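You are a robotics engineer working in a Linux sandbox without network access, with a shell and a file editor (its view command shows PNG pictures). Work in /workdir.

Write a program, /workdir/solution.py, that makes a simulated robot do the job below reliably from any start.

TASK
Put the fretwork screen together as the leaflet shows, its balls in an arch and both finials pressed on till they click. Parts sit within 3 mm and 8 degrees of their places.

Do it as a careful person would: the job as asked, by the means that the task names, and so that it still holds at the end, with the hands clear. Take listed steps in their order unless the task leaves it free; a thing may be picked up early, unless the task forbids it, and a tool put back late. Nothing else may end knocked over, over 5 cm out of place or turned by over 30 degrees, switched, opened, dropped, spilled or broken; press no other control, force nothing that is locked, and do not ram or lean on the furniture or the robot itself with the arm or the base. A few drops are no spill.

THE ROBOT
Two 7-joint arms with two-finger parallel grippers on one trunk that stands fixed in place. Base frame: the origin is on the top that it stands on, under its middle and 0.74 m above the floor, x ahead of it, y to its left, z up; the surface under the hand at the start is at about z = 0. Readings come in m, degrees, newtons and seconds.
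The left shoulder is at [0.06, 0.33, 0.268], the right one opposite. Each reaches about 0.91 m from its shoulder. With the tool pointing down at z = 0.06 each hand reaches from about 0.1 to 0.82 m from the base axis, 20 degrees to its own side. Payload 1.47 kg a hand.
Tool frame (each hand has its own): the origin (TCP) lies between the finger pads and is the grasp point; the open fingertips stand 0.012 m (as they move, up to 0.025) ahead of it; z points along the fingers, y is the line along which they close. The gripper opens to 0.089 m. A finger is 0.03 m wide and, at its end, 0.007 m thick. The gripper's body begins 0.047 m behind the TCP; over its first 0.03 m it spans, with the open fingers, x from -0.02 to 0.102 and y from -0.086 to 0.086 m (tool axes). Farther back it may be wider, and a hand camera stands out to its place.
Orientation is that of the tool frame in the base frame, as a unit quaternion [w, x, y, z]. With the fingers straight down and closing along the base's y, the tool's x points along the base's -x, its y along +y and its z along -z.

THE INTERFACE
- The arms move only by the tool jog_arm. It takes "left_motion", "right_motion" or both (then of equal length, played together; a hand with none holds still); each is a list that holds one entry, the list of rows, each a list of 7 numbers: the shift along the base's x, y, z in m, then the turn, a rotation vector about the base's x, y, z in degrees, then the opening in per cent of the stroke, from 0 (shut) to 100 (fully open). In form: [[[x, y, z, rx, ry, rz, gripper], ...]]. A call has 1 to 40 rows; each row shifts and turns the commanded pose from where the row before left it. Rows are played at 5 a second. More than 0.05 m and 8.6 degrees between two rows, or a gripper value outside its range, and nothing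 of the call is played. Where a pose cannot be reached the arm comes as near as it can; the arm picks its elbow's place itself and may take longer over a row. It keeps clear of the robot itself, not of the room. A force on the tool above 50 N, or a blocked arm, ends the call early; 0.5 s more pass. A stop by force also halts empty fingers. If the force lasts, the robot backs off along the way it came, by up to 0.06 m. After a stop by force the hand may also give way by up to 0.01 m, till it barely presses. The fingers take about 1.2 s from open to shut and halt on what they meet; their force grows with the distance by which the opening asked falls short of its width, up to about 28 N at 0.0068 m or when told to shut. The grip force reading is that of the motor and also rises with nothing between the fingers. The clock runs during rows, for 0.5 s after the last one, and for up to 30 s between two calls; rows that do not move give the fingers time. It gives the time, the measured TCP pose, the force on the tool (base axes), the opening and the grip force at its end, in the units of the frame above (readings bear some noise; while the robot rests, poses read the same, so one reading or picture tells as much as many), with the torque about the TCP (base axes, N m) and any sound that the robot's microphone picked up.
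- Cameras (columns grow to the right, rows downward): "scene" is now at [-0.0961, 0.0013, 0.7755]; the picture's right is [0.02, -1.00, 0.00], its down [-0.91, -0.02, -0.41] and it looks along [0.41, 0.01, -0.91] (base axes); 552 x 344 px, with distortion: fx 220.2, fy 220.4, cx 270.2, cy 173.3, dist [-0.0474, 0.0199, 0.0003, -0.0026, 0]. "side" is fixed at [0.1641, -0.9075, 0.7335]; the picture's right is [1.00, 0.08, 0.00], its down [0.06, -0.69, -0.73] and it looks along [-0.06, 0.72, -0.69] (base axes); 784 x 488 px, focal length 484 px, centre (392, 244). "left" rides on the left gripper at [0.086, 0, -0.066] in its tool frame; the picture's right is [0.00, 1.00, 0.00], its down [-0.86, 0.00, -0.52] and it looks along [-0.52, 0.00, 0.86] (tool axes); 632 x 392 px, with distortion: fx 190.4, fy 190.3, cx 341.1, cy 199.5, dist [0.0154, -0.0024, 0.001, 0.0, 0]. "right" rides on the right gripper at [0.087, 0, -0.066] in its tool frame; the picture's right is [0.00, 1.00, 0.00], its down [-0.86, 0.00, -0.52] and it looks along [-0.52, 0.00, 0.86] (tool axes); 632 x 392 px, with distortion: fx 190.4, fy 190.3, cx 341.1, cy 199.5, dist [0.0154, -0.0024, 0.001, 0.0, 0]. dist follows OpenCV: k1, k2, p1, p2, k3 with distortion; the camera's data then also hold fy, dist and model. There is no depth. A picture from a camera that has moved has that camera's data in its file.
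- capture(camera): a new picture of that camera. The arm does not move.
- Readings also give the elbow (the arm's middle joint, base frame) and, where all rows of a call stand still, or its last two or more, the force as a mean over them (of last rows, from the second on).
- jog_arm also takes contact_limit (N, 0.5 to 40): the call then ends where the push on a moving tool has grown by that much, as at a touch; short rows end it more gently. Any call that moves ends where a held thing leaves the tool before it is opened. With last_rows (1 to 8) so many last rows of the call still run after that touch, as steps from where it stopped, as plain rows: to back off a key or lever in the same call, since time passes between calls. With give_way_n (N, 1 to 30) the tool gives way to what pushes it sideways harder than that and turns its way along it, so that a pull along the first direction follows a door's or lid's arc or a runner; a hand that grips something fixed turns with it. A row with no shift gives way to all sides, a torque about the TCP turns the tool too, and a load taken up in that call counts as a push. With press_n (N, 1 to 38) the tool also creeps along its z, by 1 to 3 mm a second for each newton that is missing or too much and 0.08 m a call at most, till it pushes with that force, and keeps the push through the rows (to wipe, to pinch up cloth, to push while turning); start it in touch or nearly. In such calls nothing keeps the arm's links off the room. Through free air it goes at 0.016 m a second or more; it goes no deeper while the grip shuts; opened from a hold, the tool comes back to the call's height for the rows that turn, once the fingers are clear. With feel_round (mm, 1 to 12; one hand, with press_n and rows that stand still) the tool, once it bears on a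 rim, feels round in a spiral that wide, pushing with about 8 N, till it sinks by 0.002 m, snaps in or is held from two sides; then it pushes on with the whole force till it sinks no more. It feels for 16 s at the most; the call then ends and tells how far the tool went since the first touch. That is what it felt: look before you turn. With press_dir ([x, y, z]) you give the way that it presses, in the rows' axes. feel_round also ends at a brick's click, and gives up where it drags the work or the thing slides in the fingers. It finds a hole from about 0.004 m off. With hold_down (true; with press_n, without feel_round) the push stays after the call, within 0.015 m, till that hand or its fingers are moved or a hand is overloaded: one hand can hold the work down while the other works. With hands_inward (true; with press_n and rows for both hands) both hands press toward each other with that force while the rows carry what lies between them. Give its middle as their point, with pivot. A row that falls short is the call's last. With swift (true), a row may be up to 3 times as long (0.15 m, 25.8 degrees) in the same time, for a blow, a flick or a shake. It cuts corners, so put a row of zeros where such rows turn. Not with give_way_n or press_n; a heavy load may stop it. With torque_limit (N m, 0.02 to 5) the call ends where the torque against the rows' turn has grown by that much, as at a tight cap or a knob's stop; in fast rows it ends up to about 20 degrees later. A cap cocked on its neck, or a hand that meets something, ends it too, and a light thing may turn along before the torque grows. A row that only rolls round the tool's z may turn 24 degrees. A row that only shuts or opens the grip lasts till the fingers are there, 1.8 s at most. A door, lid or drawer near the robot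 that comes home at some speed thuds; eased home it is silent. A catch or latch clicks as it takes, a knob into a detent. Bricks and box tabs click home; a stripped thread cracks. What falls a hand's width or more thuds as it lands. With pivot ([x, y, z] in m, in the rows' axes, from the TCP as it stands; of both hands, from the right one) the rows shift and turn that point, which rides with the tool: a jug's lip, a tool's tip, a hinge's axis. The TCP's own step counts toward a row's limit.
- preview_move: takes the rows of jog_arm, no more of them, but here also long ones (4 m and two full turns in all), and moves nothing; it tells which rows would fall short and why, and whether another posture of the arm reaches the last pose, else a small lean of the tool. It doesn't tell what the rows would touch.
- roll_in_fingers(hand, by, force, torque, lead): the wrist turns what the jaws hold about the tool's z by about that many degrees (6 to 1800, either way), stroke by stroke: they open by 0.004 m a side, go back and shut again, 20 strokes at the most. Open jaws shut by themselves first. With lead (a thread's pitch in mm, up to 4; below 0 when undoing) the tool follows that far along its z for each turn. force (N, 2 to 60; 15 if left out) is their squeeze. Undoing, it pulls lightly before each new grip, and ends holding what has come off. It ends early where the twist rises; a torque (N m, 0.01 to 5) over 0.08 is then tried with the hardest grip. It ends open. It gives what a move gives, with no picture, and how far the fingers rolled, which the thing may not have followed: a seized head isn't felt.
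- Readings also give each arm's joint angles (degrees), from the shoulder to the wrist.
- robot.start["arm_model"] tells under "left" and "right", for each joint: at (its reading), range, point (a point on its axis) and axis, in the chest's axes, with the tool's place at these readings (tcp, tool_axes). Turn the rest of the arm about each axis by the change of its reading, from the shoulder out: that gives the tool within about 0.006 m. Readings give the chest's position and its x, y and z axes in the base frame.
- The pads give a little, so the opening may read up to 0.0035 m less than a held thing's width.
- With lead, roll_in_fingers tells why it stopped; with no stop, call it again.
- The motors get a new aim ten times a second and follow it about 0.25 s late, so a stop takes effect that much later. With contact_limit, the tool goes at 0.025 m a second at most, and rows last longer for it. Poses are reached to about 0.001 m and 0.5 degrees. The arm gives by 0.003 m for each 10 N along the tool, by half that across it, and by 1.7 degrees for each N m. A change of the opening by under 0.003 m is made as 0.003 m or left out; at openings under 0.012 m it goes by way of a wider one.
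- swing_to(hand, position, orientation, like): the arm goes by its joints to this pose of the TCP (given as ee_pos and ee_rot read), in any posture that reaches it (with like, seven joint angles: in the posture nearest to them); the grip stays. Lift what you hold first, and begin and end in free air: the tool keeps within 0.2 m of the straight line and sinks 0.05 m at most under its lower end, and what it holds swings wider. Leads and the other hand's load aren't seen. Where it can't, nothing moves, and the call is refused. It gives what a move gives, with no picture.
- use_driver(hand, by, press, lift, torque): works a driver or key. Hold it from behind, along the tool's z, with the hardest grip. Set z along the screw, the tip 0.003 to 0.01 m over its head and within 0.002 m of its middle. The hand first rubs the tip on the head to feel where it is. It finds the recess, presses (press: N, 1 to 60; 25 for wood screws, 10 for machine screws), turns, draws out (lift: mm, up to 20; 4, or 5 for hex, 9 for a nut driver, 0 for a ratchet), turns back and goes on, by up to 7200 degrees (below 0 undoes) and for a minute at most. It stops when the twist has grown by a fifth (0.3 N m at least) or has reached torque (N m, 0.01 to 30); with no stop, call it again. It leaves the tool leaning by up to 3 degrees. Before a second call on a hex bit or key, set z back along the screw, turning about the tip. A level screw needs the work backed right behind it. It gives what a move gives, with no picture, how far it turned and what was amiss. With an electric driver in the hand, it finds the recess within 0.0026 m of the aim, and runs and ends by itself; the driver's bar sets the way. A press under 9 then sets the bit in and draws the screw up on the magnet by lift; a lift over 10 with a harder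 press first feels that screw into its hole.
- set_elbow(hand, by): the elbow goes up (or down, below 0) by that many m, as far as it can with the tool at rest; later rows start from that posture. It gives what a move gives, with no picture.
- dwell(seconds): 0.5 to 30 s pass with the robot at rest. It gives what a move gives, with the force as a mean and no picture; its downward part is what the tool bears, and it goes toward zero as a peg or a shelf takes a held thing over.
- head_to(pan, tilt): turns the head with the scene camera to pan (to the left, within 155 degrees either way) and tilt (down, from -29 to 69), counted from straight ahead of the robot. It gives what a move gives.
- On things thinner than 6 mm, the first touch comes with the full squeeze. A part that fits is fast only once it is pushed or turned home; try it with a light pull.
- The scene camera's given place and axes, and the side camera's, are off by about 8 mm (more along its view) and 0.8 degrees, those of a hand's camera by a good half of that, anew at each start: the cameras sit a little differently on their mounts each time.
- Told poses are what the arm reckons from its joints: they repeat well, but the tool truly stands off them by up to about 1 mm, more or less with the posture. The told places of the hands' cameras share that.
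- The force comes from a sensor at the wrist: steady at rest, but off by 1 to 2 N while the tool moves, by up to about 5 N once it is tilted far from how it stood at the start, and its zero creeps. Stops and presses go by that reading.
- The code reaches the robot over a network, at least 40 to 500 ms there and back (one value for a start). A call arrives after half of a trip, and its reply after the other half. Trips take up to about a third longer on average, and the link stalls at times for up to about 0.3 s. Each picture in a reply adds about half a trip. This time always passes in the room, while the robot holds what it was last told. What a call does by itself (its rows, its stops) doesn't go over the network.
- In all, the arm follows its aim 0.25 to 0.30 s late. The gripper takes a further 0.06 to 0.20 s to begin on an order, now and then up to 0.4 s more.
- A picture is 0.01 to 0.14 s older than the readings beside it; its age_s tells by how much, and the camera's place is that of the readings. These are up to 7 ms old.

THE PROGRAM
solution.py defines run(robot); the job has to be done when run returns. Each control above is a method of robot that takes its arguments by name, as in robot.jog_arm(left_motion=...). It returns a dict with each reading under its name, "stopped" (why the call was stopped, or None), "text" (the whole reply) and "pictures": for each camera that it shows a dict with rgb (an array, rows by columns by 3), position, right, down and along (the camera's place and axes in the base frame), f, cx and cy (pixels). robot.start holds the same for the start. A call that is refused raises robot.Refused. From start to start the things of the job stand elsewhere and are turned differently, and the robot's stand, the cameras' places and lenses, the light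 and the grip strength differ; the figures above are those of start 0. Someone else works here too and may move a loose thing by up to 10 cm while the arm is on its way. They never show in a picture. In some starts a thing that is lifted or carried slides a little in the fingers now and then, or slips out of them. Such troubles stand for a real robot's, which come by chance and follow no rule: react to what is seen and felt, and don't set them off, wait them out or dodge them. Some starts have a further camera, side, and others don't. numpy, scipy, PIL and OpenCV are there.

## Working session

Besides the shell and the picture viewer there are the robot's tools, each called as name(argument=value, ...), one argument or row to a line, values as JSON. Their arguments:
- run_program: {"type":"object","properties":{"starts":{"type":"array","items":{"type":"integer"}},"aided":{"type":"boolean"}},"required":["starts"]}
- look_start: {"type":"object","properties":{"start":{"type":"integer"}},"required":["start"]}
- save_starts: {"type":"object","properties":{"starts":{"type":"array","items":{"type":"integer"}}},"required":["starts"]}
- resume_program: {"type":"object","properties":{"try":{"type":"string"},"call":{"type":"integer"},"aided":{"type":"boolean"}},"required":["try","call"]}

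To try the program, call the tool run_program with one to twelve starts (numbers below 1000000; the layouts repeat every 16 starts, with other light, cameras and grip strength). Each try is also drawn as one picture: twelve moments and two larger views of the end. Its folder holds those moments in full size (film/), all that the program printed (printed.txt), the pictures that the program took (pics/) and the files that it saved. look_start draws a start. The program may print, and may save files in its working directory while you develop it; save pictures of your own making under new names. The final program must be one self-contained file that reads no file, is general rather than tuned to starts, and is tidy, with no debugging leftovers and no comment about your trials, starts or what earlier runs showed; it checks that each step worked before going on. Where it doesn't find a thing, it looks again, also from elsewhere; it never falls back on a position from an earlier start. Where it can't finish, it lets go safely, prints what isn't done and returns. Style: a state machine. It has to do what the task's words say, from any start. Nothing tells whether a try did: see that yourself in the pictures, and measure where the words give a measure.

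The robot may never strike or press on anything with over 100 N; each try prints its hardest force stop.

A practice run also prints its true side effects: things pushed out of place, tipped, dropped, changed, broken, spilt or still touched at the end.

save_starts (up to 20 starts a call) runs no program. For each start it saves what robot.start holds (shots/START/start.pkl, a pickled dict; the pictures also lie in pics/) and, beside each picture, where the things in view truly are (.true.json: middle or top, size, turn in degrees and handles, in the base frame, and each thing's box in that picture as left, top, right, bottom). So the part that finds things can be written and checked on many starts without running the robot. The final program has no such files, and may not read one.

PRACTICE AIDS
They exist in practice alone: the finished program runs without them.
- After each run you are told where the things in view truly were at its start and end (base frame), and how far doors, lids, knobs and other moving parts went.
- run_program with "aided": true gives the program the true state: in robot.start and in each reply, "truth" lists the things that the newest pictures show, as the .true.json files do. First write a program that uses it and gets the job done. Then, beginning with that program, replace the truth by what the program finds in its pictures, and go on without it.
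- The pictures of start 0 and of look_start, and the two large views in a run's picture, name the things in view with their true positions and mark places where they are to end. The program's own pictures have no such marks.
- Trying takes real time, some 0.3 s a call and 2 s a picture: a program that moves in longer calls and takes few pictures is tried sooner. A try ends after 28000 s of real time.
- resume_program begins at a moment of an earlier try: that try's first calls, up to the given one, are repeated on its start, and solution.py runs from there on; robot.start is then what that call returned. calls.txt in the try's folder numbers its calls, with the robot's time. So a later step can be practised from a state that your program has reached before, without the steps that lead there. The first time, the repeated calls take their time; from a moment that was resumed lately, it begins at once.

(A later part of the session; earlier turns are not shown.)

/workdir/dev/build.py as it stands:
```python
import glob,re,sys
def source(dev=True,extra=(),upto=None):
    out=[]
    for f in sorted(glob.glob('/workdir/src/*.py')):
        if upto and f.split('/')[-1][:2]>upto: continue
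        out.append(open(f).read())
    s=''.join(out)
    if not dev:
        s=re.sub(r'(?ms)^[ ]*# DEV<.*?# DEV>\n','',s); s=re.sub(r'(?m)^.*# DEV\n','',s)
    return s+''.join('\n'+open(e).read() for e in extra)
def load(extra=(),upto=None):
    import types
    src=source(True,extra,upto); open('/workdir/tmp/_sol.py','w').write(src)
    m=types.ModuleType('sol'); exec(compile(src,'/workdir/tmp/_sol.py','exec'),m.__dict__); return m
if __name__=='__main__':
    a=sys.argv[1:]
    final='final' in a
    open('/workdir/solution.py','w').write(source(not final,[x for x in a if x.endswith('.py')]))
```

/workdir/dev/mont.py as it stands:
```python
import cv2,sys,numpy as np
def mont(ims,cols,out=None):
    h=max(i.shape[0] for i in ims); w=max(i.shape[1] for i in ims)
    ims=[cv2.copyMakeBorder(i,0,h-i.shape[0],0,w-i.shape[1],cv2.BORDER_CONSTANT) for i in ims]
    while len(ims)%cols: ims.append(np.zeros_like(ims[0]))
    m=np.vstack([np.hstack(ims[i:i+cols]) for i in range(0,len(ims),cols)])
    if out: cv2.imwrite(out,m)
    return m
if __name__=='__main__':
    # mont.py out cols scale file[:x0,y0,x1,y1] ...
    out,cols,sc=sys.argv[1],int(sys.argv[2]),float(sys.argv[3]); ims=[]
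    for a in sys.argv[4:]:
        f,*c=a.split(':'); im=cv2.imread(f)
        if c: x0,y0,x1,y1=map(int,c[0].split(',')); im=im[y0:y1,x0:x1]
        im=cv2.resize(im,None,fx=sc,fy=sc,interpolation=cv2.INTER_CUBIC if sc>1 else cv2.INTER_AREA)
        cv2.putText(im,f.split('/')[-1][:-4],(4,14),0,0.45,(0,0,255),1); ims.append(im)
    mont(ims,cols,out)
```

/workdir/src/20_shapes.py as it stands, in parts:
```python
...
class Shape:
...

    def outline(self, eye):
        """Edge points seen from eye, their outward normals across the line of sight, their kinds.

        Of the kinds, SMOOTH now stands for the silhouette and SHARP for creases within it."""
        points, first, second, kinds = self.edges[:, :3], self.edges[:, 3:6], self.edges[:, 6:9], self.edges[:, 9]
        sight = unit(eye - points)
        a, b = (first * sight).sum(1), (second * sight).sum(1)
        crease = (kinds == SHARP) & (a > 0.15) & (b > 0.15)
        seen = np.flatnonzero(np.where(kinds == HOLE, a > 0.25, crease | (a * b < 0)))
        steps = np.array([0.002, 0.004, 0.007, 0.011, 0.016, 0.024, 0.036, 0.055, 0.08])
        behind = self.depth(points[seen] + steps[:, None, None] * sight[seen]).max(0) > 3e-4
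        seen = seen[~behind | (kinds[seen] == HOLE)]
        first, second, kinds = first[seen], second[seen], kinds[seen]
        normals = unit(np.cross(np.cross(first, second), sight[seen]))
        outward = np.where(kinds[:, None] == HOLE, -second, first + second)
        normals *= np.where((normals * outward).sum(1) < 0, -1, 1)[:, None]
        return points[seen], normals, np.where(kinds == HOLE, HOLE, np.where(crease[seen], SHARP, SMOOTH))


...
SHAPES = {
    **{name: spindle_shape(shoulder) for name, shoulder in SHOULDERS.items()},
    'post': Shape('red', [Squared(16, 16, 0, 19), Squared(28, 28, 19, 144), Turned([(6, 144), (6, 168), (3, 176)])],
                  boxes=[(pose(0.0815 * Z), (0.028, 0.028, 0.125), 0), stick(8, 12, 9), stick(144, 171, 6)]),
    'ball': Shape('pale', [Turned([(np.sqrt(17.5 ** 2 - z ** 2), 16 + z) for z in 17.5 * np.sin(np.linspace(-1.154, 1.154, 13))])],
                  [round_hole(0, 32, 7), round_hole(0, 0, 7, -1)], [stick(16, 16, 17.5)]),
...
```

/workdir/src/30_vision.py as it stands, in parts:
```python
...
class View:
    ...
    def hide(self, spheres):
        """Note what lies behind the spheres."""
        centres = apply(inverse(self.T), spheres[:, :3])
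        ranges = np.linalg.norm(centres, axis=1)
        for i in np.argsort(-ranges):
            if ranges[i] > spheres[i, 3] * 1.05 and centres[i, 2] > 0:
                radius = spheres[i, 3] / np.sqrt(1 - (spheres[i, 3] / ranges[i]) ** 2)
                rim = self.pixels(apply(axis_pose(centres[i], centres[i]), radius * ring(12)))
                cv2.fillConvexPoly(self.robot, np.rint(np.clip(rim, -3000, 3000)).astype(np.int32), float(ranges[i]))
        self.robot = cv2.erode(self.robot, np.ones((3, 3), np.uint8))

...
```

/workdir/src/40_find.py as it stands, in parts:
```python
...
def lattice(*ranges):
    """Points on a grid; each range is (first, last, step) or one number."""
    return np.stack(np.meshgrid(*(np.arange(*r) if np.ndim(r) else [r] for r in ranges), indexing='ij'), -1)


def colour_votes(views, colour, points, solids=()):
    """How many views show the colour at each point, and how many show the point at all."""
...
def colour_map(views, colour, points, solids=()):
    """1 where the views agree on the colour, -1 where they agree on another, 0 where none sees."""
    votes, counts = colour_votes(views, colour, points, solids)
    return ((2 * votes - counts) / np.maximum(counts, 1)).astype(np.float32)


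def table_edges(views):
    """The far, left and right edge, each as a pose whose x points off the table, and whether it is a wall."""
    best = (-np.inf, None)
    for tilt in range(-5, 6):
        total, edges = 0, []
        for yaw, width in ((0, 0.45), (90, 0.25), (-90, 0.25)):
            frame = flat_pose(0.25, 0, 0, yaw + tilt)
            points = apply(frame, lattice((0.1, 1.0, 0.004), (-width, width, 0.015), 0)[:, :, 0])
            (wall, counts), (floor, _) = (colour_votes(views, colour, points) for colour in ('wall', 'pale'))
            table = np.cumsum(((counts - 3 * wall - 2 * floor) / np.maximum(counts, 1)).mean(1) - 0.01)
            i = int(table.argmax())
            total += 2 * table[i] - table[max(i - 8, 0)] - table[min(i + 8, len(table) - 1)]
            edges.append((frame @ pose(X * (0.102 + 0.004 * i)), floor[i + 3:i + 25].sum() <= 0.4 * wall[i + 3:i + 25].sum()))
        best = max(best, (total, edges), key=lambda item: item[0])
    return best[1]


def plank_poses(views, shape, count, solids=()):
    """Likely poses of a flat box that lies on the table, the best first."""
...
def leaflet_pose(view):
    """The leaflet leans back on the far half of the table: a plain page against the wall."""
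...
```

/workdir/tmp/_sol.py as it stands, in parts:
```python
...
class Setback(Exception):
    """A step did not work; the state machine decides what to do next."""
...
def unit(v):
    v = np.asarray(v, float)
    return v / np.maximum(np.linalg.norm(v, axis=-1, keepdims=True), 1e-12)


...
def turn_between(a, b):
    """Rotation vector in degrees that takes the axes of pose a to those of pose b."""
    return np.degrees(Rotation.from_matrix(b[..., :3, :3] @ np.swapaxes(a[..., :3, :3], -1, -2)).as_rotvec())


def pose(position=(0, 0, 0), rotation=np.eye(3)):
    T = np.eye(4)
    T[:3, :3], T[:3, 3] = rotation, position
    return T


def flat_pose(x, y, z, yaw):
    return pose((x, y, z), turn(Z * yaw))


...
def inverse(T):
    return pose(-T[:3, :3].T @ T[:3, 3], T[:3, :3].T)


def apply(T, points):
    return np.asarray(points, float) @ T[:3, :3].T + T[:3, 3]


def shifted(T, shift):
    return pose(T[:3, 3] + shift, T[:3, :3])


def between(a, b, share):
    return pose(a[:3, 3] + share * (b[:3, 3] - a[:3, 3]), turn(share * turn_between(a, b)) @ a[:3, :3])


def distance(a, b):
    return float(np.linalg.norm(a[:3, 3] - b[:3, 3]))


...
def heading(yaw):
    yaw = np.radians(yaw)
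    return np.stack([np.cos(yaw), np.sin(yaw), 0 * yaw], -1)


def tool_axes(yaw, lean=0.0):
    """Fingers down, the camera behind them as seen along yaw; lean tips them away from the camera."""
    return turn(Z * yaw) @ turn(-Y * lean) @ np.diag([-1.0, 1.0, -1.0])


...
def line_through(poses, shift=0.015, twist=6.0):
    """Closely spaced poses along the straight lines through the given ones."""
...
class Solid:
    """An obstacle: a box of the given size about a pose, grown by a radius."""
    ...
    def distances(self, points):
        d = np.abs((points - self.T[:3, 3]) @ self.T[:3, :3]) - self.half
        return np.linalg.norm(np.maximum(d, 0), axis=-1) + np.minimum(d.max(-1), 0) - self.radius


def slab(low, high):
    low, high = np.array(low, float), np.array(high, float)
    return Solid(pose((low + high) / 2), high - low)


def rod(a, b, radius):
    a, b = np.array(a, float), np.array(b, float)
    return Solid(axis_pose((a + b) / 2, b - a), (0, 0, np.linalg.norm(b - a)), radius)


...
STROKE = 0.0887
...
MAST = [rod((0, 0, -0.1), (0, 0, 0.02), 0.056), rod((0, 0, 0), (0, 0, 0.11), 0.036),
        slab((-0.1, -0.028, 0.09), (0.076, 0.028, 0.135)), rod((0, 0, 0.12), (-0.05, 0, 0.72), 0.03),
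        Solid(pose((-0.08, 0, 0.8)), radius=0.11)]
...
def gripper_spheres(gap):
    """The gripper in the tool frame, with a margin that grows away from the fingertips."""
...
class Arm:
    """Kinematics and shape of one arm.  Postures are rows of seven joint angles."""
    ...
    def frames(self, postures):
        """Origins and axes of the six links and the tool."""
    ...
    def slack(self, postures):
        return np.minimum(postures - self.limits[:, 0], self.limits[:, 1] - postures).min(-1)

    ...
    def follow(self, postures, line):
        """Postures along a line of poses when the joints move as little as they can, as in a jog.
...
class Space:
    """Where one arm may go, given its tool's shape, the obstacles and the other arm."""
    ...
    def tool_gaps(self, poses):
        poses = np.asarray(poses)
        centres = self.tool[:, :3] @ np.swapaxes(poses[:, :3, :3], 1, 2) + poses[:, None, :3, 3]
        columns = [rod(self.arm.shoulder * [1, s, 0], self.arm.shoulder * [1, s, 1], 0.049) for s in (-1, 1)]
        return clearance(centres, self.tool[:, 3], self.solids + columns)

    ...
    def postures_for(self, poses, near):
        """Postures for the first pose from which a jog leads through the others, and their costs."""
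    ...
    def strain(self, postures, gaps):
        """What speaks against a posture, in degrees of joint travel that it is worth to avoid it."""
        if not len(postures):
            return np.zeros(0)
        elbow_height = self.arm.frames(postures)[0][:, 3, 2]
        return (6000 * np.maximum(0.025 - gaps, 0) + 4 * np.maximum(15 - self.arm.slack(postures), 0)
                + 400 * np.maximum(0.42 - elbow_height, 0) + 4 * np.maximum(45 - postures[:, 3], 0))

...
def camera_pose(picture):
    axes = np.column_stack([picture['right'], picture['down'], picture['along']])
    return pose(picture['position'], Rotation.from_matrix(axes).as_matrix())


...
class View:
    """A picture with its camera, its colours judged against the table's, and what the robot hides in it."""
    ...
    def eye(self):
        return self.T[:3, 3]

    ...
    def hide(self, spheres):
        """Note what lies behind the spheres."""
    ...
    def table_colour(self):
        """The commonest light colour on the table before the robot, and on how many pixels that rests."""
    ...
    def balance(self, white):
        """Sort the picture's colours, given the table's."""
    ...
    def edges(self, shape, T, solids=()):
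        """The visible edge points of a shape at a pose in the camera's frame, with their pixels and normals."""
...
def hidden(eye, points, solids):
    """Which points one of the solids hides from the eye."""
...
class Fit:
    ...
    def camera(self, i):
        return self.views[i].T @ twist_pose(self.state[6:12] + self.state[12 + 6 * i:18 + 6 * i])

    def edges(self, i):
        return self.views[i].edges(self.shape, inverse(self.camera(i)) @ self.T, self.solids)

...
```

```bash
cd /workdir; python3 - <<'E'
s=open('src/40_find.py').read()
s=s.replace("""            edges.append((frame @ pose(X * (0.102 + 0.004 * i)), floor[i + 3:i + 25].sum() <= 0.4 * wall[i + 3:i + 25].sum()))
        best = max(best, (total, edges), key=lambda item: item[0])
    return best[1]
""","""            edges.append(frame @ pose(X * (0.102 + 0.004 * i)))
        best = max(best, (total, edges), key=lambda item: item[0])
    beyond = lattice((0.03, 0.15, 0.01), (-0.4, 0.4, 0.015), 0)
    return [(edge, colour_votes(views, 'pale', apply(edge, beyond))[0].sum()
             <= 0.25 * colour_votes(views, 'wall', apply(edge, beyond))[0].sum()) for edge in best[1]]
""")
open('src/40_find.py','w').write(s)
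s=open('src/20_shapes.py').read()
s=s.replace("""    def outline(self, eye):""","""    def spheres(self):
        \"\"\"Spheres that cover the thing, for carrying it clear of others.\"\"\"
        spheres = []
        for place, size, radius in self.boxes:
            cell = max(min(size), radius)
            counts = np.maximum(np.ceil(np.array(size) / cell - 0.01), 1) + (np.array(size) > 0) * (radius > 0)
            spans = np.array(size) / 2 - (0 if radius else cell / 2)
            spheres += [(*apply(place, centre), radius or 0.75 * cell)
                        for centre in itertools.product(*(np.linspace(-s, s, int(n)) for s, n in zip(spans, counts)))]
        return np.array(spheres)

    def outline(self, eye):""")
open('src/20_shapes.py','w').write(s)
E
cat > src/50_hand.py <<'E'


# ----------------------------------------------------------------------------- the robot

REST = np.array([0, -68, 8, 85, 0, 70, 0])
LINE_OF_SIGHT = 11      # degrees from the fingers' direction to the middle of the picture's free part


class Body:
    """The robot with its latest readings, its two hands and its head."""

    def __init__(self, robot, bench):
        self.robot, self.readings = robot, dict(robot.start)
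        self.hands = [Hand(self, side, bench) for side in ('left', 'right')]
        self.whites = {}

    def call(self, control, **arguments):
        reply = getattr(self.robot, control)(**arguments)
        self.readings.update(reply)
        return reply

    def view(self, camera, picture=None):
        picture = picture or self.robot.capture(camera=camera)['pictures'][camera]
        view = View(picture, camera_pose(picture), (8, 0.8) if camera == 'scene' else (5, 0.5))
        view.hide(np.vstack([hand.spheres() for hand in self.hands]))
        known = self.whites.setdefault(camera, [])
        known.append(view.table_colour())
        view.balance(np.median([white for white, _ in sorted(known, key=lambda item: -item[1])[:len(known) // 2 + 1]], 0))
        return view


class Hand:
    """One arm with its gripper and camera."""

    def __init__(self, body, side, bench):
        self.body, self.side, self.bench = body, side, bench
        self.arm = Arm(side, body.readings)
        self.opening = STROKE
        self.load = None                # spheres of what it carries, in the tool frame
        self.told_mount = inverse(self.T) @ camera_pose(body.readings['pictures'][side])
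        self.correction = np.eye(4)     # from the camera's told place to its true one
        self.wobble = (5, 0.5)

    def reading(self, name):
        return np.array(self.body.readings[f'{self.side}_{name}'], float)

    @property
    def T(self):
        return pose(self.reading('ee_pos'), Rotation.from_quat(np.roll(self.reading('ee_rot'), -1)).as_matrix())

    @property
    def posture(self):
        return self.reading('joint angles')

    @property
    def gap(self):
        return float(self.reading('finger_gap'))

    @property
    def mount(self):
        return self.told_mount @ self.correction

    @property
    def other(self):
        return next(hand for hand in self.body.hands if hand is not self)

    def spheres(self):
        centres, radii = self.arm.spheres(self.posture, gripper_spheres(self.gap))
        return np.column_stack([centres[0], radii])

    def space(self, gap=None, load=None, without=(), other=None):
        """Where the arm may go with the fingers at a gap and with a load."""
        tool = gripper_spheres(self.gap if gap is None else gap)
        return Space(self.arm, tool if load is None else np.vstack([tool, load]), self.bench.solids(without),
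                     self.other.spheres() if other is None else other)

    def rest_spheres(self):
        centres, radii = self.arm.spheres(REST * self.arm.signs, gripper_spheres(STROKE))
        return np.column_stack([centres[0], radii])

    # --- moving

    def play(self, rows, **options):
        """Play rows of shifts and turns; returns why they were stopped, if they were."""
        rows = [[*map(float, row), float(np.clip(100 * self.opening / STROKE, 0, 100))] for row in rows]
        for first in range(0, len(rows), 40):
            reply = self.body.call('jog_arm', **{f'{self.side}_motion': [rows[first:first + 40]]}, **options)
            if reply['stopped']:
                print('   stopped:', reply['stopped'], self.T[:3, 3].round(4), self.reading('wrist_force'))  # DEV
                return reply['stopped']
        return None

    def jog(self, *poses, pace=0.03, settle=0, **options):
        """Move along straight lines through the poses, by pace a row at the most."""
        line = line_through([self.T, *poses], pace, min(8.0, 280 * pace))
        rows = [np.r_[b[:3, 3] - a[:3, 3], turn_between(a, b)] for a, b in zip(line, line[1:])]
        return self.play(rows + [np.zeros(6)] * settle, **options)

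    def move(self, *poses, **options):
        """A jog through free air."""
        stop = self.jog(*poses, **options)
        if stop or distance(self.T, poses[-1]) > 0.008:
            raise Setback(f'the {self.side} hand did not get through: {stop or "it fell short"}')

    def trim(self, T):
        """Take out what a move has missed of a pose."""
        for _ in range(2):
            if distance(self.T, T) > 0.0004 or np.linalg.norm(turn_between(self.T, T)) > 0.25:
                self.jog(T, pace=0.01, settle=1)

    def grip(self, opening):
        if abs(opening - self.opening) > 0.001:
            self.opening = opening
            self.play([np.zeros(6)] * 2)

    def swing(self, posture, space):
        route = space.route(self.posture, posture)
        if route is None:
            raise Setback(f'no clear way for the {self.side} arm')
        for step in route:
            T = self.arm.tool(step)
            try:
                reply = self.body.call('swing_to', hand=self.side, position=T[:3, 3].tolist(), like=step.tolist(),
                                       orientation=np.roll(Rotation.from_matrix(T[:3, :3]).as_quat(), 1).tolist())
            except self.body.robot.Refused as refusal:
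                raise Setback(f'the {self.side} arm would not swing: {refusal}')
            if reply['stopped']:
                raise Setback(f'the {self.side} arm was stopped: {reply["stopped"]}')

    def rest(self):
        if np.abs(self.posture - REST * self.arm.signs).max() > 15:
            self.swing(REST * self.arm.signs, self.space(load=self.load))

    def jog_way(self, line, space, approach):
        """The cheapest clear jog to the start of a line that can then go on along it: (cost, poses) or None."""
        here, there = self.T, line[0]
        if np.linalg.norm(turn_between(here, there)) > 170:
            return None
        ends = space.tool_gaps([here, there])
        for lift, bulge in ((None, 0), (0, 0), (0.04, 0), (0.09, 0), (0.15, 0), (0.04, 0.08), (0.15, 0.08), (0.23, 0.04)):
            via = []
            if lift is not None:
                height = max(here[2, 3], there[2, 3]) + lift
                via = [shifted(T, Z * (height - T[2, 3])) for T in (here, there)]
                via.insert(1, shifted(between(*via, 0.5), X * bulge))
            poses = line_through([here, *via, there], 0.012, 6)
            away = [np.linalg.norm(poses[:, :3, 3] - T[:3, 3], axis=1) for T in (here, there)]
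            need = np.minimum(np.minimum(*(gap - 0.001 + 0.15 * d for gap, d in zip(ends, away))), space.TRAVEL_MARGIN)
            if np.all(space.tool_gaps(poses) >= need):
                travel = self.arm.follow(self.posture, poses[::2].tolist() + [there] if False else np.concatenate([poses[::2], [there]]))[0]
                if not np.all(self.arm.slack(travel) > 3) or np.abs(np.diff(travel, axis=0)).max() > 25:
                    return None
                gaps = space.gaps(travel, False)
                if gaps.min() > min(0.004, gaps[0] - 0.001):
                    onward = self.arm.follow(travel[-1], line_through(line))[0]
                    if not np.all(self.arm.slack(onward) > 3) or approach.gaps(onward, False).min() <= 0:
                        return None
                    effort = space.effort(travel[1:], travel[:-1]).sum()
                    return 0.6 * effort + approach.strain(onward, approach.gaps(onward, False)).max(), via + [there]
        return None

    def go(self, choices, space, approach=None, patience=6):
        """Go to the start of the best of some lines of poses, given as (cost, line); returns its index.

        space is for the way there, approach for the line itself."""
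        approach, ways = approach or space, []
        for tried, i in enumerate(np.argsort([cost for cost, _ in choices], kind='stable')):
            cost, line = choices[i]
            if ways and (tried >= patience or cost + 40 > min(way[0] for way in ways)):
                break
            jog = self.jog_way(line, space, approach)
            if jog:
                ways.append((cost + jog[0], i, jog[1], None))
            if not jog or jog[0] > 150:
                ways += [(cost + effort + (80 if self.load is None else 200), i, None, posture)
                         for effort, posture in approach.postures_for(line, self.posture)[:2]]
        for _, i, poses, posture in sorted(ways, key=lambda way: way[0])[:4]:
            if poses is not None:
                self.move(*poses, pace=0.045 if self.load is None else 0.03, settle=1)
                return i
            if space.gaps(posture)[0] > 0 and space.route(self.posture, posture) is not None:
                self.swing(posture, space)
                return i
        raise Setback(f'the {self.side} hand cannot get there')

    # --- looking

    def look(self):
        view = self.body.view(self.side)
        view.told = view.T
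        view.tool = view.told @ inverse(self.told_mount)
        view.T, view.wobble = view.told @ self.correction, np.array(self.wobble)
        return view

    def viewpoint(self, target, reach, yaw, tilt):
        """The tool pose whose camera sees the target from a distance, tilted from straight down towards yaw."""
        R = tool_axes(yaw, tilt - LINE_OF_SIGHT)
        sight = np.sin(np.radians(tilt)) * heading(yaw) - np.cos(np.radians(tilt)) * Z
        return pose(target - reach * sight - R @ self.mount[:3, 3], R)

    def look_at(self, target, reach, yaw, tilt, leeway=1.0, without=()):
        """Take a picture of a point from as near the wished viewpoint as the arm gets with a free line of sight."""
        space = self.space(load=self.load)
        options = [(abs(a) / leeway + 3 * abs(b) + 400 * (r - 1), self.viewpoint(target, reach * r, yaw + a, tilt + b))
                   for a in range(-180, 180, 20) for b in (0, -15, 15) for r in (1, 1.2, 1.45)]
        poses = np.array([T for _, T in options])
        eyes = (poses @ self.mount)[:, :3, 3]
        screens = self.bench.screens(without) + [rod(self.arm.shoulder * [1, s, 0], self.arm.shoulder * [1, s, 1], 0.05) for s in (-1, 1)]
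        usable = (space.tool_gaps(poses) > 0.015) & ~hidden(target, eyes, [s for s in screens if s.distances(target) > 0.004])
        self.go([(3 * cost, [T]) for (cost, T), good in zip(options, usable) if good], space, patience=3)
        self.play([np.zeros(6)])
        return self.look()
E
sed -i 's/poses\[::2\].tolist() + \[there\] if False else //' src/50_hand.py
cat > src/60_bench.py <<'E'


# ----------------------------------------------------------------------------- what is on the table

TALLEST_PART = 0.19
LEAFLET_HEIGHT = 0.265


class Bench:
    """What is known of the table and of the things on it."""

    def __init__(self):
        self.edges = []         # of the table: (pose, is a wall, margin)
        self.fixed = {}         # name: pose
        self.parts = []
        self.surveyed = False

    def room(self):
        solids = [slab((-0.3, -1.2, -0.2), (1.0, 1.2, 0))] + MAST
        solids += [Solid(edge @ pose(X * (0.25 - margin)), (0.5, 4, 4)) for edge, wall, margin in self.edges if wall]
        if 'leaflet' in self.fixed:
            return solids + SHAPES['leaflet'].solids(self.fixed['leaflet'], 0.006 if self.surveyed else 0.03)
        return solids + [slab((0.4, -1, 0), (0.7, 1, LEAFLET_HEIGHT + 0.01))]

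    def screens(self, without=()):
        """What can stand in the way of a look."""
        return self.room()[1:] + [solid for part in self.parts if part.T is not None and part not in without
                                  for solid in part.shape.solids(part.T)]

    def solids(self, without=()):
        if not self.surveyed:
            return self.room() + [slab((0.05, -1, 0), (0.7, 1, TALLEST_PART))]
        return self.room()
E
cat > dev/rec.py <<'E'


# DEV<
import pickle, time, traceback


class Recorder:
    def __init__(self, robot):
        self.robot, self.start, self.Refused, self.log = robot, robot.start, robot.Refused, []
        self.log.append(('start', {}, self.pack(robot.start)))

    def pack(self, reply):
        reply = dict(reply)
        if reply.get('pictures'):
            reply['pictures'] = {c: {**p, 'rgb': cv2.imencode('.png', np.asarray(p['rgb']))[1]} for c, p in reply['pictures'].items()}
        return reply

    def __getattr__(self, name):
        def call(**kw):
            try:
                reply = getattr(self.robot, name)(**kw)
            except self.Refused as e:
                self.log.append((name, kw, str(e)))
                raise
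            self.log.append((name, kw, self.pack(reply)))
            return reply
        return call

    def note(self, *a):
        self.log.append(('note', a, None))

    def save(self):
        pickle.dump(self.log, open('log.pkl', 'wb'))
# DEV>
E
cat > dev/e4.py <<'E'
def run(robot):
    robot = Recorder(robot)
    try:
        survey(robot)
    except Exception:
        traceback.print_exc(file=__import__('sys').stdout)
    robot.save()


def survey(robot):
    t0 = time.time()
    bench = Bench(); body = Body(robot, bench)
    views = [body.view(c, robot.start['pictures'][c]) for c in ('scene', 'left', 'right')]
    views = [v for v, c in zip(views, ('scene', 'left', 'right')) if body.whites[c][0][1] > 300]
    def walls(views, margin):
        sph = np.vstack([h.spheres() for h in body.hands])
        bench.edges = [(e, w, min(margin, -(apply(inverse(e), sph[:, :3])[:, 0] + sph[:, 3]).max() - 0.01)) for e, w in table_edges(views)]
        print('edges', [(e[:2, 3].round(3).tolist(), bool(w), round(m, 3)) for e, w, m in bench.edges])
    walls(views, 0.025)
    for h in body.hands:
        h.move(shifted(h.T, Z * 0.06))
    for h in sorted(body.hands, key=lambda h: h.T[1, 3] * h.arm.mirror, reverse=True):
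        h.rest()
    body.call('head_to', pan=0, tilt=66)
    head = body.view('scene'); robot.note('head')
    walls([head], 0.025)
    bench.fixed['leaflet'] = leaflet_pose(head)[1]
    rails = [T for _, T in plank_poses([head], SHAPES['top rail'], 2)]
    def jig(T): return colour_map([head], 'pale', apply(T, lattice((-.1, .1, .01), (-.03, .031, .06), .01))).mean()
    print([jig(T) for T in rails])
    rail = max(rails, key=jig); c = rail[:3, 3] + Z * 0.026
    left, right = bench.edges[1][0][1, 3], bench.edges[2][0][1, 3]
    for h in body.hands[::-1]:
        s = -h.arm.mirror
        spots = [(c + X * 0.03, 0.30, -90 * s, 10), (c, 0.31, 180, 25), (c, 0.31, 90 * s, 25), (c + X * 0.04, 0.30, 0, -10)]
        far = left if s > 0 else right
        for k, y in enumerate(np.linspace(c[1] + s * 0.25, far - s * 0.12, 2)):
            spots += [(np.array([0.24, y, 0.03]), 0.33, yaw, 28) for yaw in ((s * 60, s * 150, -s * 130) if k == 0 else (s * 150, s * 70))]
        for spot in spots:
            try:
                h.look_at(*spot); robot.note('look', h.side, spot)
                print(h.side, 'look', spot[0].round(2), spot[1:], h.posture.round().astype(int).tolist(), 'clock', body.readings['clock'], 'real %.0f' % (time.time() - t0), 'cpu %.0f' % time.process_time())
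            except Setback as e:
                print('setback', e)
        h.rest()
    print('\n' * 30)
E
python3 dev/build.py dev/rec.py dev/e4.py
```

```text
(no output)
```

run_program(
  starts=[5],
  aided=true,
)

```text
start 5: the program ran to its end; ended at 95 s after 57 calls; force stops 0; side effects: none; picture: runs/006_start5/film.png
truly, at the start (base frame, m): low spindle middle [0.249, 0.218, 0.086], turned -101.0 degrees; maple ball middle [0.201, -0.366, 0.02], turned 179.0 degrees; middle spindle middle [0.272, 0.336, 0.086], turned -101.0 degrees; maple ball middle [0.339, -0.418, 0.016], turned 123.0 degrees; high spindle middle [0.238, 0.159, 0.086], turned -101.0 degrees; maple ball middle [0.185, -0.658, 0.016], turned 168.0 degrees; middle spindle middle [0.26, 0.277, 0.086], turned -101.0 degrees; maple ball middle [0.342, -0.482, 0.016], turned 55.0 degrees; low spindle middle [0.328, 0.233, 0.086], turned -101.0 degrees; maple ball middle [0.105, -0.635, 0.016], turned -60.0 degrees; end post middle [0.342, 0.307, 0.095], turned -101.0 degrees; end post middle [0.314, 0.16, 0.095], turned -101.0 degrees; top rail middle [0.297, -0.111, 0.009], turned -91.0 degrees; acorn finial middle [0.271, -0.671, 0.012], turned -121.0 degrees; acorn finial middle [0.137, -0.551, 0.012], turned 11.0 degrees; peg board middle [0.23, -0.51, 0.011], turned -90.0 degrees
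truly, at the end (base frame, m): low spindle middle [0.249, 0.218, 0.086], turned -101.0 degrees; maple ball middle [0.201, -0.366, 0.02], turned 179.0 degrees; middle spindle middle [0.272, 0.336, 0.086], turned -101.0 degrees; maple ball middle [0.339, -0.418, 0.016], turned 123.0 degrees; high spindle middle [0.238, 0.159, 0.086], turned -101.0 degrees; maple ball middle [0.185, -0.658, 0.016], turned 168.0 degrees; middle spindle middle [0.26, 0.277, 0.086], turned -101.0 degrees; maple ball middle [0.342, -0.482, 0.016], turned 55.0 degrees; low spindle middle [0.328, 0.233, 0.086], turned -101.0 degrees; maple ball middle [0.105, -0.635, 0.016], turned -60.0 degrees; end post middle [0.342, 0.307, 0.095], turned -101.0 degrees; end post middle [0.314, 0.16, 0.095], turned -101.0 degrees; top rail middle [0.297, -0.111, 0.009], turned -91.0 degrees; acorn finial middle [0.271, -0.671, 0.012], turned -121.0 degrees; acorn finial middle [0.137, -0.551, 0.012], turned 11.0 degrees
edges [([0.62, 0.0], True, 0.025), ([0.25, 0.502], True, 0.025), ([0.25, -0.806], False, np.float64(-0.025))]
edges [([0.352, -0.002], True, 0.025), ([0.252, 0.102], True, np.float64(-0.398)), ([0.236, -0.814], False, 0.025)]
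[np.float32(-0.4615079), np.float32(0.061333615)]
right look [ 0.33 -0.6   0.03] (0.3, 90, 10) [22, -65, -44, 120, -36, 98, 154] clock 22.5 real 15 cpu 2
right look [ 0.3  -0.6   0.03] (0.31, 180, 25) [25, -87, -64, 124, -46, 96, 120] clock 26.1 real 18 cpu 2
right look [ 0.3  -0.6   0.03] (0.31, -90, 25) [33, -58, -34, 154, 123, -72, 75] clock 35.2 real 25 cpu 2
right look [ 0.34 -0.6   0.03] (0.3, 0, -10) [16, -38, -60, 119, 160, -66, 143] clock 40.5 real 28 cpu 2
right look [ 0.24 -0.85  0.03] (0.33, -60, 28) [28, 27, -111, 120, 37, 59, 141] clock 46.4 real 32 cpu 3
right look [ 0.24 -0.85  0.03] (0.33, -150, 28) [27, 22, -111, 118, 35, 59, 131] clock 48.5 real 34 cpu 3
right look [ 0.24 -0.85  0.03] (0.33, 130, 28) [69, -41, -127, 64, -16, 96, 65] clock 51.8 real 37 cpu 3
right look [ 0.24 -0.69  0.03] (0.33, -150, 28) [47, 48, -138, 138, 47, 79, 101] clock 55.7 real 40 cpu 3
right look [ 0.24 -0.69  0.03] (0.33, -70, 28) [51, 56, -137, 142, 48, 77, 124] clock 58.0 real 42 cpu 3
setback the left hand cannot get there
setback the left hand cannot get there
setback the left hand cannot get there
setback the left hand cannot get there
setback the left hand cannot get there
setback the left hand cannot get there
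setback the left hand cannot get there
left look [ 0.24 -0.02  0.03] (0.33, 150, 28) [-27, -24, 88, 105, 10, 88, -53] clock 88.5 real 68 cpu 13
left look [ 0.24 -0.02  0.03] (0.33, 70, 28) [-27, -24, 88, 105, 10, 87, -53] clock 90.5 real 69 cpu 13
```

```bash
cd /workdir; ls runs/006_start5 runs/006_start5/pics | head -20; python3 dev/mont.py tmp/a.png 2 1.3 runs/006_start5/pics/000_scene.png $(ls runs/006_start5/pics/*scene.png | tail -1); grep -n head runs/006_start5/calls.txt; python3 -c "
import pickle
for n in range(8): print(pickle.load(open('shots/%d/start.pkl'%n,'rb'))['head pan, tilt'])"
```

```text
runs/006_start5:
calls.txt
film
film.png
log.pkl
pics
printed.txt
solution.py

runs/006_start5/pics:
000_left.json
000_left.png
000_right.json
000_right.png
000_scene.json
000_scene.png
000_side.json
000_side.png
010_scene.json
010_scene.png
7:7 15.8 s head_to
[1.1, 65.9]
[-5.6, 63.7]
[-17.1, 65.3]
[-3.0, 66.0]
[-14.2, 64.6]
[-15.5, 59.8]
[-17.7, 64.0]
[17.2, 64.3]
```

View /workdir/tmp/a.png

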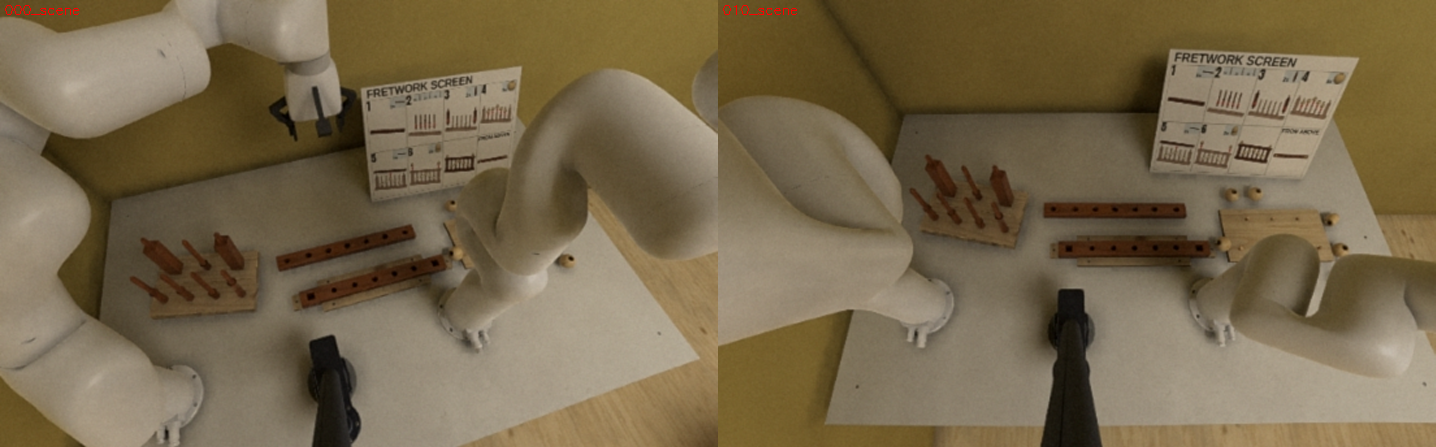

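```bash
cd /workdir; cat >> dev/viz.py <<'E'
def unpack(r):
    if isinstance(r,dict) and r.get('pictures'):
        r=dict(r); r['pictures']={c:{**p,'rgb':cv2.imdecode(p['rgb'],1)} for c,p in r['pictures'].items()}
    return r
def loadlog(run):
    import glob
    d=glob.glob('/workdir/runs/%03d_*'%int(run))[0] if str(run).isdigit() else run
    return pickle.load(open(d+'/log.pkl','rb'))
class Fake:
    class Refused(Exception): pass
    def __init__(s,log): s.start=unpack(log[0][2])
E
cat > tmp/t5.py <<'E'
import sys; sys.path.insert(0,'/workdir/dev')
from viz import *
S=build.load(); log=loadlog(6)
b=S.Body(Fake(log),S.Bench())
for n,kw,r in log[1:12]:
    if n=='note': continue
    if n=='capture':
        v=b.view(kw['camera'],unpack(r)['pictures'][kw['camera']]); break
    b.readings.update(r); print(n,kw.get('hand'),np.round(kw.get('like',0)),r['left_joint angles'],r['right_joint angles'],r['clock'])
mont([np.dstack([(v.robot<8)*255,v.masks['pale']*255,v.masks['wall']*255]).astype(np.uint8)],1,'tmp/a.png')
E
python3 tmp/t5.py
```

```text
jog_arm None 0 [41.7, 21.3, 7.3, 71.6, -2.5, 87.3, -131.5] [-85.3, -14.1, -3.3, 127.6, -0.8, 66.6, 91.9] 1.5
jog_arm None 0 [41.7, 21.3, 7.2, 71.6, -2.5, 87.3, -131.5] [-84.6, -15.4, -3.7, 118.9, -1.0, 76.5, 92.1] 2.5
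swing_to left [  5. -27.  16.  83.  -4.  60. -59.] [6.2, -26.6, 15.8, 82.2, -4.7, 60.8, -58.3] [-84.7, -15.4, -3.7, 118.8, -0.9, 76.5, 92.1] 4.9
swing_to left [  0. -68.  -8.  85.   0.  70.   0.] [-100.5, -29.8, -35.7, 80.0, 105.9, 128.0, -35.0] [-84.7, -15.3, -3.7, 118.8, -0.9, 76.5, 92.1] 8.6
swing_to right [-42. -42.   2. 102.  -0.  73.  46.] [-100.3, -29.7, -35.8, 79.9, 105.8, 128.0, -35.0] [-41.9, -41.6, 2.0, 102.1, -1.0, 73.1, 46.4] 11.1
swing_to right [  0. -68.   8.  85.   0.  70.   0.] [-100.3, -29.7, -35.8, 79.9, 105.8, 128.0, -35.0] [57.7, -48.4, 31.8, 79.9, -67.0, 98.0, 33.6] 14.6
head_to None 0 [-100.3, -29.7, -35.8, 79.9, 105.8, 128.0, -35.0] [57.7, -48.4, 31.8, 80.0, -67.0, 98.0, 33.6] 15.8
```

View /workdir/tmp/a.png

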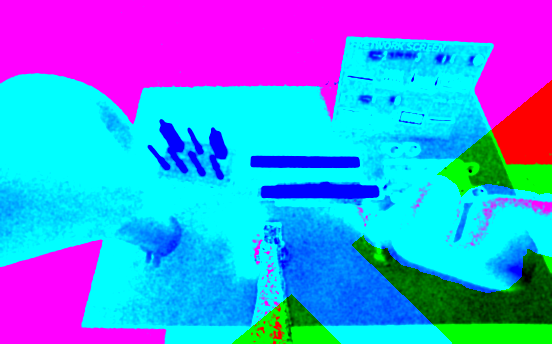

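```bash
cd /workdir; cat > tmp/t5.py <<'E'
import sys; sys.path.insert(0,'/workdir/dev')
from viz import *
S=build.load(); log=loadlog(sys.argv[1])
arms={s:S.Arm(s,log[0][2]) for s in ('left','right')}
for n,kw,r in log[1:]:
    if n=='swing_to':
        if isinstance(r,str): print('REFUSED',np.round(kw['like']),r); continue
        h=kw['hand']; q=np.array(r[h+'_joint angles']); l=np.array(kw['like'])
        if np.abs(q-l).max()>float(sys.argv[2]): print(h[0],l.round().astype(int).tolist(),q.round().astype(int).tolist(),'d%.0f'%np.abs(q-l).max(),arms[h].frames(l)[0][0,3].round(2),arms[h].frames(q)[0][0,3].round(2),np.round(kw['position'],2))
E
python3 tmp/t5.py 6 0; python3 -c "
import sys; sys.path.insert(0,'dev')
from viz import *
print(loadlog(6)[4][2]['text'])"
```

```text
l [5, -27, 16, 83, -4, 60, -59] [6, -27, 16, 82, -5, 61, -58] d1 [-0.03  0.32  0.55] [-0.03  0.32  0.55] [0.43 0.14 0.76]
l [0, -68, -8, 85, 0, 70, 0] [-100, -30, -36, 80, 106, 128, -35] d106 [-0.19  0.34  0.43] [0.05 0.22 0.54] [0.07 0.41 0.86]
r [-42, -42, 2, 102, 0, 73, 46] [-42, -42, 2, 102, -1, 73, 46] d1 [-0.05 -0.22  0.52] [-0.05 -0.23  0.52] [ 0.32 -0.54  0.64]
r [0, -68, 8, 85, 0, 70, 0] [58, -48, 32, 80, -67, 98, 34] d67 [-0.19 -0.32  0.43] [-0.06 -0.48  0.5 ] [ 0.07 -0.25  0.86]
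r [24, -61, -13, 114, -49, 110, 103] [19, -61, -13, 115, -46, 106, 101] d5 [-0.15 -0.44  0.45] [-0.15 -0.42  0.46] [ 0.22 -0.54  0.53]
r [27, -69, -44, 119, -40, 102, 158] [22, -65, -45, 120, -36, 98, 154] d5 [-0.15 -0.48  0.41] [-0.16 -0.46  0.43] [ 0.24 -0.61  0.38]
r [-6, -72, -22, 123, -32, 13, 91] [-7, -72, -22, 123, -28, 12, 88] d4 [-0.2  -0.32  0.4 ] [-0.2  -0.32  0.41] [ 0.17 -0.56  0.82]
r [5, -69, -27, 137, 39, -28, 83] [5, -68, -28, 138, 38, -28, 84] d1 [-0.19 -0.38  0.42] [-0.19 -0.38  0.42] [ 0.2  -0.68  0.71]
r [16, -65, -33, 152, 111, -70, 75] [12, -63, -32, 152, 113, -66, 72] d4 [-0.17 -0.43  0.43] [-0.17 -0.41  0.44] [ 0.19 -0.62  0.3 ]
r [33, -58, -34, 154, 123, -72, 75] [33, -58, -34, 154, 123, -72, 76] d1 [-0.12 -0.48  0.46] [-0.11 -0.48  0.46] [ 0.24 -0.53  0.25]
r [19, -13, -84, 118, 110, -15, 140] [19, -13, -84, 118, 111, -15, 139] d1 [ 0.02 -0.4   0.55] [ 0.02 -0.4   0.55] [ 0.17 -0.9   0.31]
r [22, 12, -108, 117, 60, 35, 137] [20, 13, -106, 117, 61, 36, 137] d2 [ 0.12 -0.36  0.56] [ 0.13 -0.36  0.56] [ 0.19 -0.91  0.35]
r [30, 25, -112, 120, 35, 58, 142] [28, 27, -112, 120, 38, 58, 141] d2 [ 0.18 -0.32  0.54] [ 0.19 -0.32  0.54] [ 0.22 -0.8   0.28]
r [69, -41, -127, 64, -16, 96, 65] [69, -41, -127, 64, -16, 96, 65] d0 [ 0.02 -0.55  0.47] [ 0.02 -0.55  0.47] [ 0.21 -0.89  0.28]
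r [53, 54, -138, 142, 47, 75, 125] [51, 56, -137, 142, 48, 77, 124] d2 [ 0.22 -0.18  0.47] [ 0.23 -0.18  0.46] [ 0.21 -0.65  0.28]
r [5, 12, -131, 111, 4, 48, 44] [2, 13, -128, 111, 6, 48, 43] d3 [ 0.09 -0.37  0.56] [ 0.1  -0.37  0.56] [-0.25 -0.79  0.38]
r [2, -6, -102, 105, 9, 51, 34] [1, -7, -101, 105, 8, 50, 36] d2 [ 0.02 -0.38  0.56] [ 0.02 -0.38  0.56] [-0.03 -0.9   0.35]
r [0, -25, -73, 98, 14, 53, 25] [0, -24, -74, 98, 15, 53, 24] d1 [-0.05 -0.38  0.54] [-0.05 -0.38  0.54] [ 0.18 -0.88  0.48]
r [-5, -62, -16, 86, 23, 58, 5] [-41, -49, -28, 82, 67, 80, -14] d44 [-0.18 -0.32  0.45] [-0.1  -0.22  0.5 ] [ 0.1  -0.43  0.91]
r [0, -68, 8, 85, 0, 70, 0] [0, -68, 8, 85, 0, 70, 0] d0 [-0.19 -0.32  0.43] [-0.19 -0.32  0.43] [ 0.07 -0.25  0.86]
l [-63, -42, -4, 73, 100, 129, -42] [-58, -42, -4, 73, 95, 126, -43] d5 [-0.02  0.19  0.52] [-0.03  0.2   0.52] [0.2  0.12 0.8 ]
l [-23, -28, 38, 66, 66, 106, -71] [-22, -28, 38, 66, 65, 105, -71] d1 [-0.02  0.26  0.55] [-0.02  0.26  0.55] [ 0.17 -0.08  0.7 ]
l [-33, -22, 89, 83, 25, 91, -35] [-33, -22, 89, 83, 25, 91, -35] d0 [-0.    0.23  0.54] [-0.    0.23  0.54] [ 0.19 -0.17  0.42]
l [-27, -26, 87, 105, 12, 88, -55] [-27, -24, 88, 105, 10, 88, -53] d2 [-0.03  0.23  0.53] [-0.02  0.23  0.54] [ 0.22 -0.07  0.28]
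l [5, -39, 46, 108, 14, 88, -23] [7, -38, 45, 108, 13, 87, -22] d2 [-0.1   0.31  0.52] [-0.09  0.31  0.52] [ 0.21 -0.02  0.43]
l [0, -68, -8, 85, 0, 70, 0] [-46, -54, -28, 81, 55, 89, -30] d55 [-0.19  0.34  0.43] [-0.1   0.19  0.48] [0.07 0.41 0.86]
clock: 8.6
left_ee_pos: [0.0745, 0.4072, 0.8607]
left_ee_rot: [0.026, 0.686, 0.066, 0.725]
left_wrist_force: [1.2, -0.8, 2.2]
left_torque: [-0.03, 0.32, 0.15]
left_finger_gap: 0.0888
left_grasp_force: 0.1
left_joint angles: [-100.5, -29.8, -35.7, 80.0, 105.9, 128.0, -35.0]
left_elbow: [0.0499, 0.218, 0.5428]
right_ee_pos: [0.0682, -0.7301, 0.3131]
right_ee_rot: [0.001, 0.0, 1.0, 0.001]
right_wrist_force: [-0.4, 0.2, -0.1]
right_torque: [-0.03, -0.06, 0.0]
right_finger_gap: 0.0888
right_grasp_force: 0.0
right_joint angles: [-84.7, -15.3, -3.7, 118.8, -0.9, 76.5, 92.1]
right_elbow: [0.054, -0.303, 0.5641]
chest position: [-0.0001, -0.0001, 0.268]
chest axes: [[1.0, 0.0, 0.0], [0.0, 1.0, 0.0], [0.0, 0.0, 1.0]]
head pan, tilt: [-15.5, 59.8]
```

```bash
cd /workdir; cat > tmp/t6.py <<'E'
import sys; sys.path.insert(0,'/workdir/dev')
from viz import *
S=build.load(); log=loadlog(sys.argv[1])
arms={s:S.Arm(s,log[0][2]) for s in ('left','right')}
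last=dict(log[0][2])
for n,kw,r in log[1:]:
    if n=='swing_to' and not isinstance(r,str):
        h=kw['hand']; q=np.array(r[h+'_joint angles']); l=np.array(kw['like']); a=np.array(last[h+'_joint angles']); arm=arms[h]
        def f(b):
            path=np.linspace(a,b,30); o,ax=arm.frames(path); tr=o[:,6]
            d=S.unit(tr[-1]-tr[0]); e=tr-tr[0]; st=np.linalg.norm(e-np.outer(e@d,d),axis=1).max()
            c,rr=arm.spheres(path,S.gripper_spheres(.0887))
            return 'stray %.2f sink %.2f maxd %3d top %.2f mast %.3f xmin %.2f'%(st,min(tr[0,2],tr[-1,2])-tr[:,2].min(),np.abs(b-a).max(),tr[:,2].max(),min((s.distances(c)-rr).min() for s in S.MAST),(c[...,0]-rr).min())
        bad=np.abs(q-l).max()>10
        print(h[0],'d%3.0f'%np.abs(q-l).max(),f(l),('| '+f(q)) if bad else '')
    if isinstance(r,dict): last.update(r)
E
python3 tmp/t6.py 6
```

```text
l d  1 stray 0.07 sink 0.00 maxd  72 top 0.76 mast 0.161 xmin -0.10 
l d106 stray 0.05 sink 0.00 maxd  58 top 0.87 mast 0.139 xmin -0.29 | stray 0.23 sink 0.04 maxd 110 top 0.86 mast 0.083 xmin -0.21
r d  1 stray 0.07 sink 0.00 maxd  46 top 0.64 mast 0.121 xmin -0.16 
r d 67 stray 0.08 sink 0.00 maxd  46 top 0.86 mast 0.079 xmin -0.29 | stray 0.15 sink 0.00 maxd  99 top 0.86 mast 0.030 xmin -0.21
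r d  5 stray 0.09 sink 0.00 maxd  69 top 0.86 mast 0.080 xmin -0.21 
r d  5 stray 0.01 sink 0.00 maxd  56 top 0.53 mast 0.171 xmin -0.21 
r d  4 stray 0.10 sink 0.00 maxd  83 top 0.82 mast 0.153 xmin -0.27 
r d  1 stray 0.02 sink 0.00 maxd  67 top 0.82 mast 0.151 xmin -0.27 
r d  4 stray 0.07 sink 0.00 maxd  72 top 0.71 mast 0.167 xmin -0.25 
r d  1 stray 0.01 sink 0.00 maxd  20 top 0.30 mast 0.170 xmin -0.22 
r d  1 stray 0.04 sink 0.03 maxd  50 top 0.31 mast 0.170 xmin -0.17 
r d  2 stray 0.03 sink 0.00 maxd  51 top 0.36 mast 0.170 xmin -0.10 
r d  2 stray 0.02 sink 0.00 maxd  26 top 0.35 mast 0.164 xmin -0.03 
r d  0 stray 0.10 sink 0.00 maxd  66 top 0.37 mast 0.166 xmin -0.10 
r d  2 stray 0.00 sink 0.00 maxd  24 top 0.28 mast 0.136 xmin -0.06 
r d  3 stray 0.05 sink 0.00 maxd  79 top 0.38 mast 0.136 xmin -0.33 
r d  2 stray 0.03 sink 0.01 maxd  26 top 0.39 mast 0.171 xmin -0.33 
r d  1 stray 0.03 sink 0.00 maxd  27 top 0.48 mast 0.165 xmin -0.17 
r d 44 stray 0.11 sink 0.00 maxd  58 top 0.91 mast 0.155 xmin -0.28 | stray 0.08 sink 0.00 maxd  52 top 0.91 mast 0.133 xmin -0.25
r d  0 stray 0.06 sink 0.00 maxd  67 top 0.91 mast 0.080 xmin -0.29 
l d  5 stray 0.06 sink 0.00 maxd  37 top 0.86 mast 0.083 xmin -0.21 
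l d  1 stray 0.05 sink 0.00 maxd  42 top 0.80 mast 0.080 xmin -0.16 
l d  0 stray 0.03 sink 0.00 maxd  51 top 0.70 mast 0.045 xmin -0.10 
l d  2 stray 0.01 sink 0.00 maxd  21 top 0.42 mast 0.032 xmin -0.10 
l d  2 stray 0.01 sink 0.00 maxd  41 top 0.43 mast 0.033 xmin -0.17 
l d 55 stray 0.13 sink 0.00 maxd  53 top 0.86 mast 0.032 xmin -0.29 | stray 0.19 sink 0.00 maxd  72 top 0.86 mast 0.041 xmin -0.26
```

```bash
cd /workdir; python3 - <<'E'
s=open('src/30_vision.py').read()
s=s.replace("if ranges[i] > spheres[i, 3] * 1.05 and centres[i, 2] > 0:","if centres[i, 2] > spheres[i, 3] * 1.1 + 0.1 * ranges[i]:")
open('src/30_vision.py','w').write(s)
E
cat > dev/e5.py <<'E'
def run(robot):
    robot = Recorder(robot)
    bench = Bench(); body = Body(robot, bench); h = body.hands[1]
    bench.edges = [(flat_pose(.63,0,0,0), True, .05)]
    rng = np.random.default_rng(1)
    def sw(q):
        q=np.array(q,float); T = h.arm.tool(q)
        try: body.call('swing_to', hand=h.side, position=T[:3, 3].tolist(), like=q.tolist(), orientation=np.roll(Rotation.from_matrix(T[:3, :3]).as_quat(), 1).tolist())
        except robot.Refused as e: print('refused', e)
        return np.abs(h.posture-q).max()
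    for rep in range(2):
      for goal in ([0,-68,8,85,0,70,0],[0,-68,8,85,0,70,60],[0,-68,8,85,30,70,0],[0,-50,8,85,0,70,0],[0,-68,8,110,0,90,0],[0,-50,0,60,0,60,0]):
        sw([-20,-35,0,100,0,70,30]); print(goal, sw(goal), sw(goal))
    sp = h.space(); n=0
    while n<70:
        T = pose(rng.uniform([.1,-.75,.25],[.45,-.05,.5]), tool_axes(rng.uniform(-180,180), rng.normal(0,30)))
        o = sp.postures_for([T], h.posture)
        if not o or sp.tool_gaps([T])[0]<.02: continue
        r = sp.route(h.posture, o[rng.integers(len(o))][1])
        for q in r or []: sw(q); n+=1
    robot.save()
E
python3 dev/build.py dev/rec.py dev/e5.py
```

```text
(no output)
```

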